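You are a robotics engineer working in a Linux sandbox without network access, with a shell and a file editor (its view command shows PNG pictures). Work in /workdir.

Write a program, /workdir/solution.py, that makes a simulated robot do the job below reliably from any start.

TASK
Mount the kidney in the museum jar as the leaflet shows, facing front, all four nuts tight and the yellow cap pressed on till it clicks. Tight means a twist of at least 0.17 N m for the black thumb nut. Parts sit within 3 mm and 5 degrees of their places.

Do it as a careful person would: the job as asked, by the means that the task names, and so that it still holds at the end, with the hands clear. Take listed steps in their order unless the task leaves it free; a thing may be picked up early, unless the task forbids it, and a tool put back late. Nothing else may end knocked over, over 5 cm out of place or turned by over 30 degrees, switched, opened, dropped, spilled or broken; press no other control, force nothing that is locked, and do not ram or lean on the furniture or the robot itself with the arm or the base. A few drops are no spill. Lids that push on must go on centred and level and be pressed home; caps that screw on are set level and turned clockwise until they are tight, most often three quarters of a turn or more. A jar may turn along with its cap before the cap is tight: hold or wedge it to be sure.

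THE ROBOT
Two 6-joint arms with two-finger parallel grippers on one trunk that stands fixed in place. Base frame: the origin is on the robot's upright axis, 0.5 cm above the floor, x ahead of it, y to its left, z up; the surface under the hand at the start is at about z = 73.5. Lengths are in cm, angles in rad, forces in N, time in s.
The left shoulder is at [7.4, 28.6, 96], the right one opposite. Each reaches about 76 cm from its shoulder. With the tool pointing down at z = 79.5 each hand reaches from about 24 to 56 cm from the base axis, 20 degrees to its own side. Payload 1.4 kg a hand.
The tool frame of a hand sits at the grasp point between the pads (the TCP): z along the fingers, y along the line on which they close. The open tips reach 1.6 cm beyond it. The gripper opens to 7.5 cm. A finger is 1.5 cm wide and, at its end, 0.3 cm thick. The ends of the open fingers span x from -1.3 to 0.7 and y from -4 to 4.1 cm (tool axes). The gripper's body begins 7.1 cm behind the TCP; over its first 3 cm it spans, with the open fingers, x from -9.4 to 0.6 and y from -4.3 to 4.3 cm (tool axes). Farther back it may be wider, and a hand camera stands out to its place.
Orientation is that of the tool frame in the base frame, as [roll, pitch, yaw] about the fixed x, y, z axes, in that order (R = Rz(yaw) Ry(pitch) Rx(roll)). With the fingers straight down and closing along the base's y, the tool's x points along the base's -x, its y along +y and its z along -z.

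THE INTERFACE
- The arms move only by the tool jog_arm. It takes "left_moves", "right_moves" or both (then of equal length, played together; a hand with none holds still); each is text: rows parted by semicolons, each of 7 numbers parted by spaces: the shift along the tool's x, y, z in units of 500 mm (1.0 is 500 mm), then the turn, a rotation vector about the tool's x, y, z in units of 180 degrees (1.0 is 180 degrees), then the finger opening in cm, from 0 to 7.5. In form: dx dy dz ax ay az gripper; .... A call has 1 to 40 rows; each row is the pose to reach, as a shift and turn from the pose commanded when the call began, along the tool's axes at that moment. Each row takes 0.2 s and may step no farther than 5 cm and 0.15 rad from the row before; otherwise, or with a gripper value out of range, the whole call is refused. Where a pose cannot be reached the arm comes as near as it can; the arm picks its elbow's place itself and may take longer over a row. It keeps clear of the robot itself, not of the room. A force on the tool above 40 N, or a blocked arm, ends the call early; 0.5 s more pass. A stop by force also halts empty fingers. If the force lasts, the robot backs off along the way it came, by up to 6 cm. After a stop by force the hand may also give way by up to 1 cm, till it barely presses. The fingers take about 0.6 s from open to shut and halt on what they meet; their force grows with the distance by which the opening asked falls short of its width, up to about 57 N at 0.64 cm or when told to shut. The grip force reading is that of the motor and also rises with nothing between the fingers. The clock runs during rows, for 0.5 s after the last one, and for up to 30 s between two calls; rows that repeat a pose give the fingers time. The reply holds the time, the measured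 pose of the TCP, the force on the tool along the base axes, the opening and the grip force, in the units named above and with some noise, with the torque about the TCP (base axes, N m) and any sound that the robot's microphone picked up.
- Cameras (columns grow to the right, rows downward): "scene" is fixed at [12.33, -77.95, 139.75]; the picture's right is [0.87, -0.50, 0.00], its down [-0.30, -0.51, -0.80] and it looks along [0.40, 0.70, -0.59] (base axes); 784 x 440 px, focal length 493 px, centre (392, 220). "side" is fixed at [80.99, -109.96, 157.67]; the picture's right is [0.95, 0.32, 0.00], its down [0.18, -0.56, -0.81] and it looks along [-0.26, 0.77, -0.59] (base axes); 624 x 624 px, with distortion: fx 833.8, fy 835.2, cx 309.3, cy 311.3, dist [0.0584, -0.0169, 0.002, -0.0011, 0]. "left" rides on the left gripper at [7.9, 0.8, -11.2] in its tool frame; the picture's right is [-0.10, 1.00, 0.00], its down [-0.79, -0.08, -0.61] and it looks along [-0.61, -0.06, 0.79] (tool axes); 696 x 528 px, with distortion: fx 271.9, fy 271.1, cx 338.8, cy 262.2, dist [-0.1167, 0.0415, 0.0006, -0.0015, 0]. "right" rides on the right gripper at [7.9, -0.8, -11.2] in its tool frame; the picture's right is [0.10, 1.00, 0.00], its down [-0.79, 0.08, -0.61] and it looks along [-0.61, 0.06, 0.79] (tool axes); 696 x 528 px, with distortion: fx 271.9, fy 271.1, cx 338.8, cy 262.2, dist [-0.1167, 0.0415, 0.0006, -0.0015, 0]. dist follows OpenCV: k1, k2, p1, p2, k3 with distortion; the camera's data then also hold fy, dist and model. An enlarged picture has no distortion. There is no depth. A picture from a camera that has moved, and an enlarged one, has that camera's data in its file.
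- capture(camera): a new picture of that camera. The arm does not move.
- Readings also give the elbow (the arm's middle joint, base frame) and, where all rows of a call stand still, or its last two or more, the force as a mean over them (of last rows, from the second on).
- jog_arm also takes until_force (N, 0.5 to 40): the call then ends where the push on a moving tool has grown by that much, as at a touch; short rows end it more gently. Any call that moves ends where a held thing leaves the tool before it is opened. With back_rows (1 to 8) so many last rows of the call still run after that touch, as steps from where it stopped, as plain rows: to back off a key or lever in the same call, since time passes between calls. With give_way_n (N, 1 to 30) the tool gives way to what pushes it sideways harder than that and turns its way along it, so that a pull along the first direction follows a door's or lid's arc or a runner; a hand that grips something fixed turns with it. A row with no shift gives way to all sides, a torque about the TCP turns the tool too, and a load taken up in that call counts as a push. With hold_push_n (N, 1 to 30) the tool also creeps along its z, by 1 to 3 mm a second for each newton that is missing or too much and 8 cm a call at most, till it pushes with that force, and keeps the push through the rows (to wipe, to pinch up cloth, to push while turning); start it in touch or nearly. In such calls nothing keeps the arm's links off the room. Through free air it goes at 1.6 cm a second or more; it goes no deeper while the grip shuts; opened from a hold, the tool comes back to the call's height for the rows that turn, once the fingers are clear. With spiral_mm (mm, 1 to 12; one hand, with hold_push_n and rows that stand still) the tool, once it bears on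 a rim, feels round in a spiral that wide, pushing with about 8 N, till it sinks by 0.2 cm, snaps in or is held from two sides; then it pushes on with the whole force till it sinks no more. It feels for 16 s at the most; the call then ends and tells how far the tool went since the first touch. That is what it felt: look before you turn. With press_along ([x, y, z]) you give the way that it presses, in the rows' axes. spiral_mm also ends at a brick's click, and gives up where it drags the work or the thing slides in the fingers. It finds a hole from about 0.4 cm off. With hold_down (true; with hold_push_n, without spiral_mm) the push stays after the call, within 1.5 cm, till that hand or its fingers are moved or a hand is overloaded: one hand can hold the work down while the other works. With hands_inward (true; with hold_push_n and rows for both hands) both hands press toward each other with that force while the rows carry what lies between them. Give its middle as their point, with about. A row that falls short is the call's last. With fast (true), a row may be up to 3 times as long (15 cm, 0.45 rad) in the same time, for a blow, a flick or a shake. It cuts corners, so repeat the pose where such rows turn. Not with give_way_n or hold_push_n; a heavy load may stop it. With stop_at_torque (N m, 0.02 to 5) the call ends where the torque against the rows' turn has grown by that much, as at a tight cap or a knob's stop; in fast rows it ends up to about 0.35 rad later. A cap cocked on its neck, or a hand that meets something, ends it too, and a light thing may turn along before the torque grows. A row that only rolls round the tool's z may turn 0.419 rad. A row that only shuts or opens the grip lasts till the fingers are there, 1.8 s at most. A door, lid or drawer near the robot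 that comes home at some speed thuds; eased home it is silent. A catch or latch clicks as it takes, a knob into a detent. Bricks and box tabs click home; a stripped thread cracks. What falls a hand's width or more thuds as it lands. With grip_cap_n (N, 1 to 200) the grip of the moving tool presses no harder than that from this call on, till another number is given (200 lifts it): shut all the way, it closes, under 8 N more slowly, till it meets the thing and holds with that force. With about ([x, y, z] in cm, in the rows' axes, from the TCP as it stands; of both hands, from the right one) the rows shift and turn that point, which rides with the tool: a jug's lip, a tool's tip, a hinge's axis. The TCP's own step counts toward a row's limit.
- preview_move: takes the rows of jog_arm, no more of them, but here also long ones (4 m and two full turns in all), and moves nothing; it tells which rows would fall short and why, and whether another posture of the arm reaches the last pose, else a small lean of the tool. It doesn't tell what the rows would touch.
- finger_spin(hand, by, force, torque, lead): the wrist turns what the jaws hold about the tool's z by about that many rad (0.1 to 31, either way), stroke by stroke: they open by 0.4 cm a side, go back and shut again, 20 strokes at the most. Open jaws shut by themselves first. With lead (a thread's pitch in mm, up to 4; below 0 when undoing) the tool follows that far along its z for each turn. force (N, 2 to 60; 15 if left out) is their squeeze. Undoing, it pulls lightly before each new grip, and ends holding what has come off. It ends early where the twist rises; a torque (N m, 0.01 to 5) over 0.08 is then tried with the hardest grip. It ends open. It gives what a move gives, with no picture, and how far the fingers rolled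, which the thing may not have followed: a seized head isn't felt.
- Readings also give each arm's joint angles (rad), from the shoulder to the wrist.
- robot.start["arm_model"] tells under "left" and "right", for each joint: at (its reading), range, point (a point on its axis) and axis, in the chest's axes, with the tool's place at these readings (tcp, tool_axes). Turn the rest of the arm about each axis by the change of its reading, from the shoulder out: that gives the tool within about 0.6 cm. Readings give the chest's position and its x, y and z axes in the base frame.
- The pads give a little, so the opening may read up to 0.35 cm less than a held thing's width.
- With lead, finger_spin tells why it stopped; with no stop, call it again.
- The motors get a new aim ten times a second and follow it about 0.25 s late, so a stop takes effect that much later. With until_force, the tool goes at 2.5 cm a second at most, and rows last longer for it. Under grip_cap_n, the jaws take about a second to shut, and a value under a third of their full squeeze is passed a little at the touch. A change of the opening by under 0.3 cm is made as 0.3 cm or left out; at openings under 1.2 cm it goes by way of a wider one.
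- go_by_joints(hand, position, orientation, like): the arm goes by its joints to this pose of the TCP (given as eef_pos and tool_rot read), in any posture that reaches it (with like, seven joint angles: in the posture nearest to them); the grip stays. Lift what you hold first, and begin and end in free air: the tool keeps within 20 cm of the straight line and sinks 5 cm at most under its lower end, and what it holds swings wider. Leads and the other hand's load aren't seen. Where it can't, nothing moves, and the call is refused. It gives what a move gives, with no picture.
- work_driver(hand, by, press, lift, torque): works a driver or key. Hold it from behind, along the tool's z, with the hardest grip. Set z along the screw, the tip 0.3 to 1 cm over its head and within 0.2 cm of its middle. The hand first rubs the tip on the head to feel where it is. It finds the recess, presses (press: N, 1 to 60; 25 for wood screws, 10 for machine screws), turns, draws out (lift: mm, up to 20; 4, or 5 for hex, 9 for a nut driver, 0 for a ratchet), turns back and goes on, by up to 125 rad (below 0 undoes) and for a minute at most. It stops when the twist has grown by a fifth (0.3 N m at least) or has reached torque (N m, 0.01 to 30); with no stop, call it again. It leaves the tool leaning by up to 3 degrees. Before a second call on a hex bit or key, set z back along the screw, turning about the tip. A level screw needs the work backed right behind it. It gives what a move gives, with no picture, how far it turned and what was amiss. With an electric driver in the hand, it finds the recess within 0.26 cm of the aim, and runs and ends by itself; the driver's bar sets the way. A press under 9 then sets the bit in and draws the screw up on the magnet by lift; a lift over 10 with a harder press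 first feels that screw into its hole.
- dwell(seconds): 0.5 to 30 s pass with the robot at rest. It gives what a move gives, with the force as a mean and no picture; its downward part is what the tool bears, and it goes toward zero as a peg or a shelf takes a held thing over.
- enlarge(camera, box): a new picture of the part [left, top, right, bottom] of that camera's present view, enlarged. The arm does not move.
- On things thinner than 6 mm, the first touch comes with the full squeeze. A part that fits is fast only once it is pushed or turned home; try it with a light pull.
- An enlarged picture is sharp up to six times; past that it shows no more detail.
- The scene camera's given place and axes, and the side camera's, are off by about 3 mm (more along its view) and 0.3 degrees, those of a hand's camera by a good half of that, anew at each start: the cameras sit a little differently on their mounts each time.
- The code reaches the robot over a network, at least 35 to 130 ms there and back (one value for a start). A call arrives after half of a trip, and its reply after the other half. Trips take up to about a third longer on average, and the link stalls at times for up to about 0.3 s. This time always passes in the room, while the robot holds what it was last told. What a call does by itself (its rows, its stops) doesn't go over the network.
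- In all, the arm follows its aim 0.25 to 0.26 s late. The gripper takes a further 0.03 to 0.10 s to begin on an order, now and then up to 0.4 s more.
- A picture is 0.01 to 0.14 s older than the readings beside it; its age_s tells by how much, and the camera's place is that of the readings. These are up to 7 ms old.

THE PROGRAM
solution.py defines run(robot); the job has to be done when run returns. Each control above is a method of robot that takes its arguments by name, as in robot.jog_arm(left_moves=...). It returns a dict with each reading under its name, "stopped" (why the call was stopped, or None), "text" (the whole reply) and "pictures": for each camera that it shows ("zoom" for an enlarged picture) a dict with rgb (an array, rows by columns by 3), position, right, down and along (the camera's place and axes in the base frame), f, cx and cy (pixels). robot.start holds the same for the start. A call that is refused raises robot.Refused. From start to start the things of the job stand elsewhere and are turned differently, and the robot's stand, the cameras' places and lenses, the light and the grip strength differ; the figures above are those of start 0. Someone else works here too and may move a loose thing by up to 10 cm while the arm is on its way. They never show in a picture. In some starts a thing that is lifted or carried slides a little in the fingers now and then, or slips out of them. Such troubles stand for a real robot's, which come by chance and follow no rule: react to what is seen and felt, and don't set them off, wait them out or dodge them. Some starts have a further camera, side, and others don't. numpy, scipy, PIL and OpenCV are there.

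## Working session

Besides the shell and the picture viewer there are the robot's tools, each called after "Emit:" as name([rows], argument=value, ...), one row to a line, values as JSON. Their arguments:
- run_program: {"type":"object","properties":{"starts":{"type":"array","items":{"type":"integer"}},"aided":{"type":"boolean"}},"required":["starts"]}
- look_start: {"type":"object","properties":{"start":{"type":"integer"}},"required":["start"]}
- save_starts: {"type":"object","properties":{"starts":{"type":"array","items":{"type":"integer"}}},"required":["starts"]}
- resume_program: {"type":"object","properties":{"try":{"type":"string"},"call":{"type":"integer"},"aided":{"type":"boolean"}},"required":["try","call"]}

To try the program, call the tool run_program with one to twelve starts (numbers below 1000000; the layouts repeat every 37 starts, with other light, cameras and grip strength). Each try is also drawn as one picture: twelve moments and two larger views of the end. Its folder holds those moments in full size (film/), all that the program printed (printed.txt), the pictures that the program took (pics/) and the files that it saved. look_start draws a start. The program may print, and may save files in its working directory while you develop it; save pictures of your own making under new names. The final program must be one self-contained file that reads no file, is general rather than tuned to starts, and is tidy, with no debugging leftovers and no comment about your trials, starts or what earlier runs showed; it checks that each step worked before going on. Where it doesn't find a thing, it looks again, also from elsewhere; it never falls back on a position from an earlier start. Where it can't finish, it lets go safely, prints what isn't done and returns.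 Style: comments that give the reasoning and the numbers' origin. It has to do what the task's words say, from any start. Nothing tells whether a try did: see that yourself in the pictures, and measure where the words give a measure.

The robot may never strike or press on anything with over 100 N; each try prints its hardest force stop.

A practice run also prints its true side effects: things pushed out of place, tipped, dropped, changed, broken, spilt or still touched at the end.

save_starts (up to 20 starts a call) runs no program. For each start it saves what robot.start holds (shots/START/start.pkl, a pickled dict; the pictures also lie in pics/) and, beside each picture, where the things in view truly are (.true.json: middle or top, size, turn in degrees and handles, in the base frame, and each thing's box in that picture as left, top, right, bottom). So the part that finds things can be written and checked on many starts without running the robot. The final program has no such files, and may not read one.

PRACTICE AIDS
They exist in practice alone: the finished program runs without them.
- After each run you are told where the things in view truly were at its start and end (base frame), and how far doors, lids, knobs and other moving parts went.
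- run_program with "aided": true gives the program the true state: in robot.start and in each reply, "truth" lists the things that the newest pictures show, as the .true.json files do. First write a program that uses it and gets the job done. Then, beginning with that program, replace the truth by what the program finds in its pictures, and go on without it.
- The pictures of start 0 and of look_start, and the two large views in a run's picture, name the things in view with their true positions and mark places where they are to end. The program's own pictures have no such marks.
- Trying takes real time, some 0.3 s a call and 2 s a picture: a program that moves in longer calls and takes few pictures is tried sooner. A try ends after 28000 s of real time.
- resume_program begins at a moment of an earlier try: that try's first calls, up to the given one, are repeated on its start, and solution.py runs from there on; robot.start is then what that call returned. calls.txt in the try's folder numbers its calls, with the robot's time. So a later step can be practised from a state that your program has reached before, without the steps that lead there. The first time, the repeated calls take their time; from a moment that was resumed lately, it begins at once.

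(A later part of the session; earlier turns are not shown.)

Emit:
run_program(starts=[198,210,211,212,213,214,215,216,217,218,219,220])

```text
start 198: the program ran to its end; ended at 1885 s after 1301 calls; force stops 0; side effects: none; picture: runs/098_start198/film.png
truly, at the start (base frame, cm): blue backing plate middle [71.8, 9.6, 81.1], turned -108.0 degrees; kidney mount middle [65.0, 11.8, 81.1], turned -108.0 degrees; red fibre gasket middle [56.5, 29.1, 76.3], turned -100.0 degrees; clear jar lid middle [30.7, -29.9, 76.2], turned -111.0 degrees; black thumb nut middle [37.2, -7.7, 75.4], turned -42.0 degrees; black thumb nut middle [21.3, -1.3, 75.4], turned 175.0 degrees; black thumb nut middle [37.3, -13.9, 75.4], turned -36.0 degrees; black thumb nut middle [31.4, -13.9, 75.4], turned 70.0 degrees; yellow filler cap middle [20.8, -21.7, 75.5], turned -75.0 degrees; museum jar middle [46.2, 0.6, 83.1], turned -128.0 degrees; gasket rest middle [56.5, 29.1, 75.4], turned -100.0 degrees; leaflet middle [55.5, -40.8, 88.0], turned -111.0 degrees
truly, at the end (base frame, cm): blue backing plate middle [48.0, -1.0, 82.5], turned -147.0 degrees; kidney mount middle [46.6, 1.1, 82.5], turned -147.0 degrees; red fibre gasket middle [46.9, 0.6, 88.9], turned -147.0 degrees; clear jar lid middle [47.0, 0.6, 90.5], turned -147.0 degrees; black thumb nut middle [43.3, -6.3, 90.6], turned -27.0 degrees; black thumb nut middle [50.5, 7.6, 90.6], turned -5.0 degrees; black thumb nut middle [54.8, 1.0, 90.6], turned -95.0 degrees; black thumb nut middle [39.1, 0.2, 90.6], turned 109.0 degrees; yellow filler cap middle [47.0, 0.6, 91.5], turned 18.0 degrees; canine tooth middle [19.1, -53.6, 78.6], turned -128.0 degrees; molar tooth middle [13.9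, -49.5, 78.0], turned -128.0 degrees; leaflet middle [55.5, -40.8, 88.0], turned -111.0 degrees; molar tooth middle [15.5, -58.1, 78.0], turned -128.0 degrees; incisor tooth middle [10.3, -54.0, 78.3], turned -128.0 degrees; tooth holder middle [11.1, -58.4, 76.5], turned -128.0 degrees; incisor tooth middle [11.9, -62.7, 78.3], turned -128.0 degrees
The kidney is mounted and the jar is closed.

start 210: the program ran to its end; ended at 1686 s after 1057 calls; force stops 0; side effects: none; picture: runs/098_start210/film.png
truly, at the start (base frame, cm): blue backing plate middle [59.1, 38.9, 81.3], turned -69.0 degrees; kidney mount middle [52.6, 36.3, 81.3], turned -69.0 degrees; red fibre gasket middle [33.2, 39.1, 76.5], turned -59.0 degrees; clear jar lid middle [61.5, -12.1, 76.3], turned 169.0 degrees; black thumb nut middle [33.9, -0.4, 75.6], turned 14.0 degrees; black thumb nut middle [39.1, -9.2, 75.6], turned 35.0 degrees; black thumb nut middle [31.7, 5.6, 75.6], turned 134.0 degrees; black thumb nut middle [49.2, -15.6, 75.6], turned -147.0 degrees; yellow filler cap middle [49.6, -24.9, 75.7], turned -57.0 degrees; gasket rest middle [33.2, 39.1, 75.6], turned -59.0 degrees; museum jar middle [49.0, 13.1, 83.2], turned -81.0 degrees; plate holder middle [55.8, 37.6, 76.6], turned -69.0 degrees; molar tooth middle [63.9, -44.6, 78.2], turned -81.0 degrees; incisor tooth middle [64.8, -50.3, 78.5], turned -81.0 degrees; premolar tooth middle [65.7, -56.0, 78.3], turned -81.0 degrees
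truly, at the end (base frame, cm): blue backing plate middle [50.9, 13.5, 82.7], turned -81.0 degrees; kidney mount middle [48.4, 12.9, 82.7], turned -81.0 degrees; red fibre gasket middle [48.9, 13.1, 89.1], turned -81.0 degrees; clear jar lid middle [48.9, 13.1, 90.7], turned -81.0 degrees; black thumb nut middle [46.1, 5.8, 90.8], turned 46.0 degrees; black thumb nut middle [51.7, 20.4, 90.8], turned -25.0 degrees; black thumb nut middle [53.9, 7.0, 90.8], turned 175.0 degrees; black thumb nut middle [44.0, 19.2, 90.8], turned -150.0 degrees; yellow filler cap middle [48.9, 13.1, 91.6], turned -30.0 degrees; gasket rest middle [33.2, 39.1, 75.6], turned -59.0 degrees; plate holder middle [55.5, 37.3, 76.6], turned -62.0 degrees; museum jar middle [48.9, 13.1, 83.2], turned -81.0 degrees; molar tooth middle [63.9, -44.6, 78.2], turned -81.0 degrees; incisor tooth middle [64.8, -50.3, 78.5], turned -81.0 degrees
The kidney is mounted and the jar is closed.

start 211: the program ran to its end; ended at 1623 s after 1054 calls; force stops 0; side effects: none; picture: runs/098_start211/film.png
truly, at the start (base frame, cm): blue backing plate middle [53.4, 44.8, 79.9], turned -88.0 degrees; kidney mount middle [46.3, 44.5, 79.9], turned -88.0 degrees; red fibre gasket middle [33.3, 42.4, 75.1], turned -81.0 degrees; clear jar lid middle [60.9, 0.9, 74.9], turned 15.0 degrees; black thumb nut middle [41.9, 13.3, 74.2], turned -1.0 degrees; black thumb nut middle [39.1, -8.9, 74.2], turned 22.0 degrees; black thumb nut middle [37.8, 1.5, 74.2], turned 25.0 degrees; black thumb nut middle [47.3, -0.7, 74.2], turned -140.0 degrees; yellow filler cap middle [44.3, -11.3, 74.3], turned -164.0 degrees; molar tooth middle [64.7, -39.0, 76.8], turned -82.0 degrees;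 gasket rest middle [33.3, 42.4, 74.2], turned -81.0 degrees; museum jar middle [51.0, 19.0, 81.9], turned -82.0 degrees; incisor tooth middle [65.5, -44.7, 77.1], turned -82.0 degrees; canine tooth middle [71.3, -38.1, 77.4], turned -82.0 degrees; premolar tooth middle [66.3, -50.5, 76.9], turned -82.0 degrees; tooth holder middle [69.2, -47.2, 75.3], turned -82.0 degrees
truly, at the end (base frame, cm): blue backing plate middle [52.8, 19.3, 81.3], turned -82.0 degrees; kidney mount middle [50.3, 18.8, 81.3], turned -82.0 degrees; red fibre gasket middle [51.0, 19.0, 87.7], turned 98.0 degrees; clear jar lid middle [51.0, 19.0, 89.3], turned -82.0 degrees; black thumb nut middle [46.2, 25.2, 89.4], turned -53.0 degrees; black thumb nut middle [55.7, 12.7, 89.4], turned -63.0 degrees; black thumb nut middle [48.0, 11.7, 89.4], turned -30.0 degrees; black thumb nut middle [53.9, 26.2, 89.4], turned 170.0 degrees; yellow filler cap middle [51.0, 19.0, 90.2], turned -103.0 degrees; gasket rest middle [33.3, 42.4, 74.2], turned -81.0 degrees; plate holder middle [49.4, 44.7, 75.2], turned -86.0 degrees; museum jar middle [51.0, 19.0, 81.9], turned -82.0 degrees; molar tooth middle [64.7, -39.0, 76.8], turned -82.0 degrees
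The kidney is mounted and the jar is closed.

start 212: the program ran to its end; ended at 2165 s after 1484 calls; force stops 0; side effects: none; picture: runs/098_start212/film.png
truly, at the start (base frame, cm): blue backing plate middle [71.6, 31.9, 80.9], turned -78.0 degrees; kidney mount middle [64.6, 30.5, 80.9], turned -78.0 degrees; red fibre gasket middle [50.5, 27.3, 76.1], turned -75.0 degrees; clear jar lid middle [62.6, -20.6, 75.9], turned 165.0 degrees; black thumb nut middle [41.3, -9.3, 75.2], turned 22.0 degrees; black thumb nut middle [45.9, -12.9, 75.2], turned 15.0 degrees; black thumb nut middle [41.8, 2.9, 75.2], turned -7.0 degrees; black thumb nut middle [52.1, -8.1, 75.2], turned 2.0 degrees; yellow filler cap middle [38.6, -22.4, 75.3], turned 154.0 degrees; gasket rest middle [50.5, 27.3, 75.2], turned -75.0 degrees; museum jar middle [59.6, 5.7, 82.9], turned -94.0 degrees; molar tooth middle [61.6, -53.8, 77.8], turned -94.0 degrees; incisor tooth middle [61.2, -59.6, 78.1], turned -94.0 degrees; plate holder middle [68.0, 31.2, 76.2], turned -78.0 degrees
truly, at the end (base frame, cm): blue backing plate middle [60.4, 5.8, 82.3], turned -81.0 degrees; kidney mount middle [57.9, 5.5, 82.3], turned -81.0 degrees; red fibre gasket middle [58.6, 5.5, 88.7], turned -81.0 degrees; clear jar lid middle [58.5, 5.5, 90.3], turned 99.0 degrees; black thumb nut middle [55.8, -1.8, 90.4], turned -8.0 degrees; black thumb nut middle [61.2, 12.9, 90.4], turned 0.0 degrees; black thumb nut middle [63.4, -0.5, 90.4], turned -17.0 degrees; black thumb nut middle [53.5, 11.6, 90.4], turned -70.0 degrees; yellow filler cap middle [58.5, 5.5, 91.3], turned -140.0 degrees; gasket rest middle [50.5, 27.3, 75.2], turned -75.0 degrees; molar tooth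 middle [61.6, -53.8, 77.8], turned -94.0 degrees
Mishap: I don't see the cap where it should be
The kidney is mounted and the jar is closed.

start 213: the program ran to its end; ended at 2038 s after 1299 calls; force stops 0; side effects: none; picture: runs/098_start213/film.png
truly, at the start (base frame, cm): blue backing plate middle [72.7, 16.9, 80.7], turned -111.0 degrees; kidney mount middle [66.1, 19.4, 80.7], turned -111.0 degrees; red fibre gasket middle [52.0, 20.8, 75.9], turned -127.0 degrees; clear jar lid middle [56.4, -26.4, 75.7], turned 66.0 degrees; black thumb nut middle [38.4, -12.0, 75.0], turned 18.0 degrees; black thumb nut middle [31.8, -13.3, 75.0], turned -23.0 degrees; black thumb nut middle [34.0, -7.0, 75.0], turned -9.0 degrees; black thumb nut middle [38.7, -18.0, 75.0], turned 2.0 degrees; yellow filler cap middle [38.7, -29.7, 75.1], turned -11.0 degrees; museum jar middle [52.5, -1.6, 82.6], turned -98.0 degrees; gasket rest middle [52.0, 20.8, 75.0], turned -127.0 degrees
truly, at the end (base frame, cm): blue backing plate middle [54.5, -1.8, 82.1], turned -98.0 degrees; kidney mount middle [51.9, -1.5, 82.1], turned -98.0 degrees; red fibre gasket middle [52.5, -1.5, 88.5], turned -98.0 degrees; clear jar lid middle [52.6, -1.6, 90.1], turned 82.0 degrees; black thumb nut middle [49.5, 5.8, 90.2], turned 10.0 degrees; black thumb nut middle [47.7, -7.7, 90.2], turned -82.0 degrees; black thumb nut middle [55.4, -8.8, 90.2], turned -108.0 degrees; black thumb nut middle [57.3, 4.7, 90.2], turned 2.0 degrees; yellow filler cap middle [52.6, -1.6, 91.0], turned 0.0 degrees; molar tooth middle [49.8, -61.1, 77.6], turned -98.0 degrees; incisor tooth middle [48.9, -66.8, 77.9], turned -98.0 degrees; canine tooth middle [56.3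, -62.0, 78.1], turned -98.0 degrees; gasket rest middle [52.0, 20.8, 75.0], turned -127.0 degrees
The kidney is mounted and the jar is closed.

start 214: the program ran to its end; ended at 1684 s after 1161 calls; force stops 0; side effects: none; picture: runs/098_start214/film.png
truly, at the start (base frame, cm): blue backing plate middle [60.2, 13.8, 80.2], turned -126.0 degrees; kidney mount middle [54.5, 18.0, 80.2], turned -126.0 degrees; red fibre gasket middle [37.8, 24.0, 75.4], turned -90.0 degrees; clear jar lid middle [52.1, -28.3, 75.2], turned 98.0 degrees; black thumb nut middle [36.7, -12.6, 74.5], turned -19.0 degrees; black thumb nut middle [36.6, -19.7, 74.5], turned -20.0 degrees; black thumb nut middle [30.5, -7.3, 74.5], turned -27.0 degrees; black thumb nut middle [31.4, -19.3, 74.5], turned -66.0 degrees; yellow filler cap middle [31.1, -25.6, 74.6], turned -42.0 degrees; gasket rest middle [37.8, 24.0, 74.5], turned -90.0 degrees; museum jar middle [50.0, -3.9, 82.1], turned -95.0 degrees; plate holder middle [57.3, 15.9, 75.5], turned -126.0 degrees
truly, at the end (base frame, cm): blue backing plate middle [51.6, -3.8, 81.6], turned -98.0 degrees; kidney mount middle [49.1, -3.6, 81.6], turned -98.0 degrees; red fibre gasket middle [49.7, -3.7, 88.0], turned -98.0 degrees; clear jar lid middle [49.7, -3.7, 89.6], turned 82.0 degrees; black thumb nut middle [46.8, 3.7, 89.7], turned -109.0 degrees; black thumb nut middle [44.9, -9.8, 89.7], turned -31.0 degrees; black thumb nut middle [54.5, 2.6, 89.7], turned 21.0 degrees; black thumb nut middle [52.6, -10.9, 89.7], turned 180.0 degrees; yellow filler cap middle [49.7, -3.7, 90.5], turned -91.0 degrees; gasket rest middle [37.8, 24.0, 74.5], turned -90.0 degrees; molar tooth middle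 [50.2, -63.5, 77.1], turned -95.0 degrees; incisor tooth middle [49.6, -69.2, 77.4], turned -95.0 degrees; canine tooth middle [56.7, -64.1, 77.6], turned -95.0 degrees
The kidney is mounted and the jar is closed.

start 215: the program ran to its end; ended at 1719 s after 1125 calls; force stops 0; side effects: none; picture: runs/098_start215/film.png
truly, at the start (base frame, cm): blue backing plate middle [65.8, 11.8, 80.5], turned -104.0 degrees; kidney mount middle [59.0, 13.6, 80.5], turned -104.0 degrees; red fibre gasket middle [42.6, 16.4, 75.7], turned -108.0 degrees; clear jar lid middle [57.3, -30.6, 75.5], turned -33.0 degrees; black thumb nut middle [37.1, -18.3, 74.8], turned 17.0 degrees; black thumb nut middle [31.7, -27.8, 74.8], turned -35.0 degrees; black thumb nut middle [42.0, -21.2, 74.8], turned -7.0 degrees; black thumb nut middle [37.1, -31.4, 74.8], turned 107.0 degrees; yellow filler cap middle [29.6, -33.5, 74.9], turned 103.0 degrees; gasket rest middle [42.6, 16.4, 74.8], turned -108.0 degrees; museum jar middle [51.9, -6.8, 82.4], turned -97.0 degrees; plate holder middle [62.3, 12.7, 75.8], turned -104.0 degrees
truly, at the end (base frame, cm): blue backing plate middle [53.2, -6.8, 81.9], turned -89.0 degrees; kidney mount middle [50.5, -6.7, 81.9], turned -89.0 degrees; red fibre gasket middle [51.1, -6.8, 88.3], turned -89.0 degrees; clear jar lid middle [51.2, -6.9, 89.9], turned -89.0 degrees; black thumb nut middle [55.0, 0.0, 90.0], turned 4.0 degrees; black thumb nut middle [55.2, -13.6, 90.0], turned -135.0 degrees; black thumb nut middle [47.2, -0.1, 90.0], turned -48.0 degrees; black thumb nut middle [47.4, -13.7, 90.0], turned 84.0 degrees; yellow filler cap middle [51.2, -6.9, 90.8], turned 50.0 degrees; molar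 tooth middle [50.3, -66.3, 77.4], turned -97.0 degrees; gasket rest middle [42.6, 16.4, 74.8], turned -108.0 degrees
The kidney is mounted and the jar is closed.

start 216: the program ran to its end; ended at 2007 s after 1259 calls; force stops 0; side effects: none; picture: runs/098_start216/film.png
truly, at the start (base frame, cm): blue backing plate middle [67.3, 15.9, 81.2], turned -91.0 degrees; kidney mount middle [60.3, 16.0, 81.2], turned -91.0 degrees; red fibre gasket middle [48.1, 22.0, 76.4], turned -114.0 degrees; clear jar lid middle [56.1, -36.0, 76.2], turned -16.0 degrees; black thumb nut middle [43.8, -15.2, 75.5], turned -34.0 degrees; black thumb nut middle [50.6, -21.8, 75.5], turned -52.0 degrees; black thumb nut middle [56.2, -23.5, 75.5], turned 17.0 degrees; black thumb nut middle [39.1, -19.7, 75.5], turned -43.0 degrees; yellow filler cap middle [44.5, -47.0, 75.6], turned -95.0 degrees; museum jar middle [55.7, -8.2, 83.2], turned -102.0 degrees; gasket rest middle [48.1, 22.0, 75.5], turned -114.0 degrees
truly, at the end (base frame, cm): blue backing plate middle [56.3, -8.1, 82.6], turned -83.0 degrees; kidney mount middle [53.8, -8.4, 82.6], turned -83.0 degrees; red fibre gasket middle [54.3, -8.5, 89.0], turned -83.0 degrees; clear jar lid middle [54.5, -8.5, 90.6], turned 97.0 degrees; black thumb nut middle [51.4, -15.7, 90.7], turned -20.0 degrees; black thumb nut middle [49.6, -2.2, 90.7], turned 157.0 degrees; black thumb nut middle [59.1, -14.6, 90.7], turned -85.0 degrees; black thumb nut middle [57.4, -1.2, 90.7], turned -74.0 degrees; yellow filler cap middle [54.5, -8.5, 91.5], turned -82.0 degrees; gasket rest middle [48.1, 22.0, 75.5], turned -114.0 degrees; molar tooth middle [48.6, -67.3, 78.1], turned -102.0 degrees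; incisor tooth middle [47.3, -73.0, 78.4], turned -102.0 degrees
The kidney is mounted and the jar is closed.

start 217: the program ran to its end; ended at 1787 s after 1143 calls; force stops 0; side effects: none; picture: runs/098_start217/film.png
truly, at the start (base frame, cm): blue backing plate middle [59.5, 24.6, 80.2], turned -124.0 degrees; kidney mount middle [53.6, 28.6, 80.2], turned -124.0 degrees; red fibre gasket middle [36.1, 23.7, 75.4], turned -71.0 degrees; clear jar lid middle [60.3, -27.8, 75.2], turned -72.0 degrees; black thumb nut middle [40.3, -8.4, 74.5], turned -9.0 degrees; black thumb nut middle [34.8, -21.9, 74.5], turned 36.0 degrees; black thumb nut middle [35.0, -12.2, 74.5], turned -152.0 degrees; black thumb nut middle [42.2, -16.3, 74.5], turned -25.0 degrees; yellow filler cap middle [47.6, -24.1, 74.6], turned 167.0 degrees; gasket rest middle [36.1, 23.7, 74.5], turned -71.0 degrees; museum jar middle [50.7, 2.9, 82.2], turned -85.0 degrees; plate holder middle [56.5, 26.6, 75.5], turned -124.0 degrees; molar tooth middle [61.2, -55.7, 77.1], turned -85.0 degrees
truly, at the end (base frame, cm): blue backing plate middle [52.8, 3.0, 81.6], turned -86.0 degrees; kidney mount middle [50.2, 2.7, 81.6], turned -86.0 degrees; red fibre gasket middle [50.8, 2.9, 88.0], turned -85.0 degrees; clear jar lid middle [50.8, 2.9, 89.6], turned -85.0 degrees; black thumb nut middle [46.4, 9.4, 89.7], turned -166.0 degrees; black thumb nut middle [55.2, -3.6, 89.7], turned -28.0 degrees; black thumb nut middle [54.1, 10.0, 89.7], turned -117.0 degrees; black thumb nut middle [47.4, -4.2, 89.7], turned -41.0 degrees; yellow filler cap middle [50.8, 2.9, 90.5], turned -170.0 degrees; gasket rest middle [36.1, 23.7, 74.5], turned -71.0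 degrees; plate holder middle [56.4, 27.0, 75.5], turned -123.0 degrees; molar tooth middle [61.2, -55.7, 77.1], turned -85.0 degrees
The kidney is mounted and the jar is closed.

start 218: the program ran to its end; ended at 1551 s after 997 calls; force stops 0; side effects: none; picture: runs/098_start218/film.png
truly, at the start (base frame, cm): blue backing plate middle [61.5, 0.9, 81.0], turned -116.0 degrees; kidney mount middle [55.1, 4.0, 81.0], turned -116.0 degrees; red fibre gasket middle [40.4, 13.0, 76.2], turned -103.0 degrees; clear jar lid middle [49.8, -50.0, 76.1], turned 48.0 degrees; black thumb nut middle [31.3, -30.0, 75.3], turned 47.0 degrees; black thumb nut middle [29.7, -35.7, 75.3], turned -35.0 degrees; black thumb nut middle [39.4, -31.7, 75.3], turned -7.0 degrees; black thumb nut middle [52.2, -33.5, 75.3], turned -2.0 degrees; yellow filler cap middle [37.7, -46.9, 75.4], turned 109.0 degrees; gasket rest middle [40.4, 13.0, 75.3], turned -103.0 degrees; museum jar middle [49.8, -16.8, 83.0], turned -100.0 degrees
truly, at the end (base frame, cm): blue backing plate middle [51.2, -16.9, 82.4], turned -89.0 degrees; kidney mount middle [48.5, -17.0, 82.4], turned -89.0 degrees; red fibre gasket middle [49.2, -16.9, 88.8], turned -90.0 degrees; clear jar lid middle [49.2, -16.9, 90.4], turned 91.0 degrees; black thumb nut middle [53.0, -10.0, 90.5], turned -48.0 degrees; black thumb nut middle [45.3, -23.7, 90.5], turned -165.0 degrees; black thumb nut middle [45.2, -10.1, 90.5], turned -8.0 degrees; black thumb nut middle [53.1, -23.6, 90.5], turned -43.0 degrees; yellow filler cap middle [49.2, -16.9, 91.4], turned 97.0 degrees; museum jar middle [49.2, -16.9, 83.0], turned -89.0 degrees; gasket rest middle [40.4, 13.0, 75.3],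 turned -103.0 degrees
The kidney is mounted and the jar is closed.

start 219: the program ran to its end; ended at 1809 s after 1203 calls; force stops 0; side effects: none; picture: runs/098_start219/film.png
truly, at the start (base frame, cm): blue backing plate middle [63.0, 29.5, 80.7], turned -122.0 degrees; kidney mount middle [57.0, 33.3, 80.7], turned -122.0 degrees; red fibre gasket middle [40.7, 30.8, 75.9], turned -109.0 degrees; clear jar lid middle [59.4, -26.8, 75.7], turned 88.0 degrees; black thumb nut middle [35.1, -2.8, 75.0], turned -8.0 degrees; black thumb nut middle [48.6, -16.4, 75.0], turned -4.0 degrees; black thumb nut middle [49.1, -9.8, 75.0], turned 5.0 degrees; black thumb nut middle [40.7, -10.8, 75.0], turned -33.0 degrees; yellow filler cap middle [30.1, -29.0, 75.1], turned 42.0 degrees; museum jar middle [52.4, 6.2, 82.6], turned -94.0 degrees; gasket rest middle [40.7, 30.8, 75.0], turned -109.0 degrees; molar tooth middle [54.0, -53.3, 77.6], turned -94.0 degrees; incisor tooth middle [53.6, -59.1, 77.9], turned -94.0 degrees; premolar tooth middle [53.3, -64.9, 77.7], turned -94.0 degrees; canine tooth middle [60.6, -53.8, 78.1], turned -94.0 degrees; tooth holder middle [56.7, -62.3, 76.1], turned -94.0 degrees
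truly, at the end (base frame, cm): blue backing plate middle [54.4, 6.1, 82.1], turned -94.0 degrees; kidney mount middle [51.8, 6.2, 82.1], turned -94.0 degrees; red fibre gasket middle [52.4, 6.2, 88.5], turned -94.0 degrees; clear jar lid middle [52.5, 6.2, 90.1], turned 86.0 degrees; black thumb nut middle [49.0, 13.2, 90.2], turned -95.0 degrees; black thumb nut middle [48.0, -0.3, 90.2], turned -12.0 degrees; black thumb nut middle [55.8, -0.9, 90.2], turned -102.0 degrees; black thumb nut middle [56.8, 12.7, 90.2], turned -101.0 degrees; yellow filler cap middle [52.5, 6.2, 91.0], turned -16.0 degrees; gasket rest middle [40.7, 30.8, 75.0], turned -109.0 degrees; molar tooth middle [54.0, -53.3, 77.6], turned -94.0 degrees; incisor tooth middle [53.6, -59.1, 77.9], turned -94.0 degrees; canine tooth middle [60.6, -53.8, 78.1], turned -94.0 degrees; premolar tooth middle [53.3, -64.9, 77.7], turned -94.0 degrees; plate holder middle [60.1, 31.8, 76.0], turned -124.0 degrees; molar tooth middle [60.2, -59.6, 77.6], turned -94.0 degrees
Mishap: there is no clear way for the left arm
The kidney is mounted and the jar is closed.

start 220: the program ran to its end; ended at 2278 s after 1414 calls; force stops 0; side effects: none; picture: runs/098_start220/film.png
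truly, at the start (base frame, cm): blue backing plate middle [70.0, 36.7, 80.4], turned -64.0 degrees; kidney mount middle [63.7, 33.6, 80.4], turned -64.0 degrees; red fibre gasket middle [47.0, 37.7, 75.6], turned -66.0 degrees; clear jar lid middle [64.1, -17.4, 75.4], turned 84.0 degrees; black thumb nut middle [37.7, -3.4, 74.7], turned 20.0 degrees; black thumb nut middle [43.2, -2.0, 74.7], turned -28.0 degrees; black thumb nut middle [42.8, 6.5, 74.7], turned 13.0 degrees; black thumb nut middle [46.7, -13.6, 74.7], turned -24.0 degrees; yellow filler cap middle [44.9, -27.2, 74.8], turned -36.0 degrees; gasket rest middle [47.0, 37.7, 74.7], turned -66.0 degrees; molar tooth middle [66.1, -48.6, 77.3], turned -87.0 degrees
truly, at the end (base frame, cm): blue backing plate middle [58.7, 9.9, 81.8], turned -91.0 degrees; kidney mount middle [56.1, 10.1, 81.8], turned -91.0 degrees; red fibre gasket middle [56.7, 10.0, 88.2], turned 89.0 degrees; clear jar lid middle [56.7, 10.0, 89.8], turned 90.0 degrees; black thumb nut middle [53.0, 16.9, 89.9], turned -48.0 degrees; black thumb nut middle [60.5, 3.1, 89.9], turned -104.0 degrees; black thumb nut middle [52.7, 3.3, 89.9], turned -52.0 degrees; black thumb nut middle [60.7, 16.7, 89.9], turned -2.0 degrees; yellow filler cap middle [56.7, 10.0, 90.7], turned -6.0 degrees; gasket rest middle [47.0, 37.7, 74.7], turned -66.0 degrees; molar tooth middle [66.1, -48.6, 77.3], turned -87.0 degrees
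Mishap: I don't see the blue plate where it should be
Mishap: the left arm stopped in row 1 (left hand): the held thing left the tool; the commanded pose is now the measured one
The kidney is mounted and the jar is closed.
```

```bash
cd /workdir && cmp solution.py solution_098.py && python -m py_compile solution.py && wc -l solution.py && grep -nE "open\(|pickle|truth|np\.load|imwrite|\.save\(" solution.py; ls runs | grep ^098; ls runs/098_start220; for d in runs/098_*; do echo "== $d"; tail -n 6 $d/printed.txt; done
```

```text
2613 solution.py
770:            before, tries = self.save(), []
775:                              step, found, self.save()))
790:        before, tries = self.save(), []
794:            tries.append((sum(fit * np.sqrt(weight) for fit, weight in fits.values()), fits, self.save()))
1418:            saved = self.belief.save()
1442:        saved, tries = self.belief.save(), []
1448:            tries.append((self.belief.evidence, self.belief.save()))
1477:            saved = self.belief.save()
2107:            saved = self.belief.save()
2538:        last, saved, spread = inv(self.jar.pose) @ thing.pose, self.belief.save(), self.slip(thing)
098_start198
098_start210
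098_start211
098_start212
098_start213
098_start214
098_start215
098_start216
098_start217
098_start218
098_start219
098_start220
calls.txt
film
film.png
pics
printed.txt
solution.py
== runs/098_start198
The kidney is mounted and the jar is closed.
== runs/098_start210
The kidney is mounted and the jar is closed.
== runs/098_start211
The kidney is mounted and the jar is closed.
== runs/098_start212
Mishap: I don't see the cap where it should be
The kidney is mounted and the jar is closed.
== runs/098_start213
The kidney is mounted and the jar is closed.
== runs/098_start214
The kidney is mounted and the jar is closed.
== runs/098_start215
The kidney is mounted and the jar is closed.
== runs/098_start216
The kidney is mounted and the jar is closed.
== runs/098_start217
The kidney is mounted and the jar is closed.
== runs/098_start218
The kidney is mounted and the jar is closed.
== runs/098_start219
Mishap: there is no clear way for the left arm
The kidney is mounted and the jar is closed.
== runs/098_start220
Mishap: I don't see the blue plate where it should be
Mishap: the left arm stopped in row 1 (left hand): the held thing left the tool; the commanded pose is now the measured one
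The kidney is mounted and the jar is closed.
```

View /workdir/runs/098_start220/film.png

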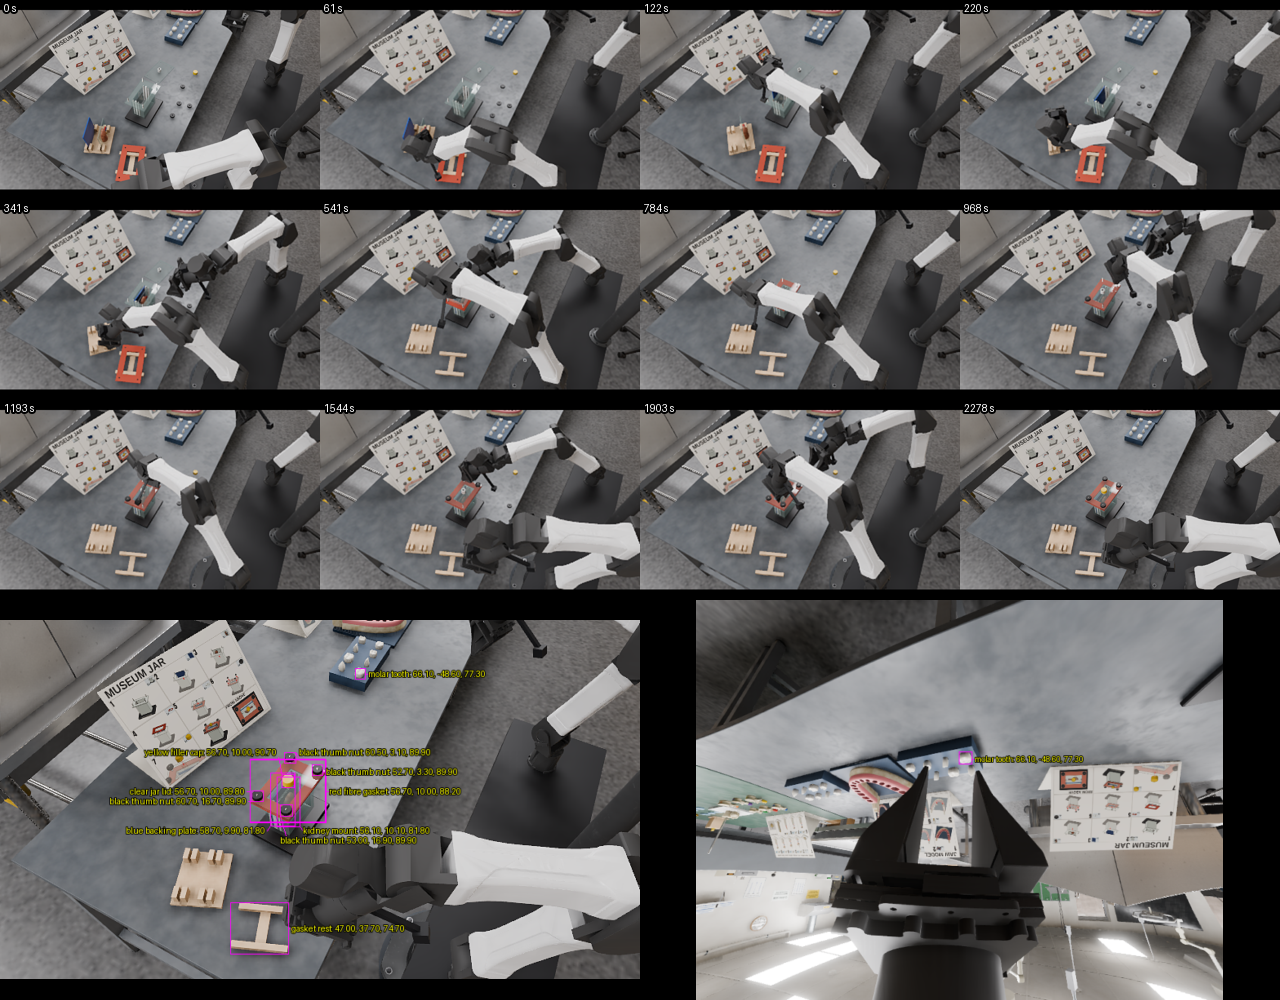

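```bash
cd /workdir && cmp solution.py runs/098_start220/solution.py && echo same
```

```text
same
```

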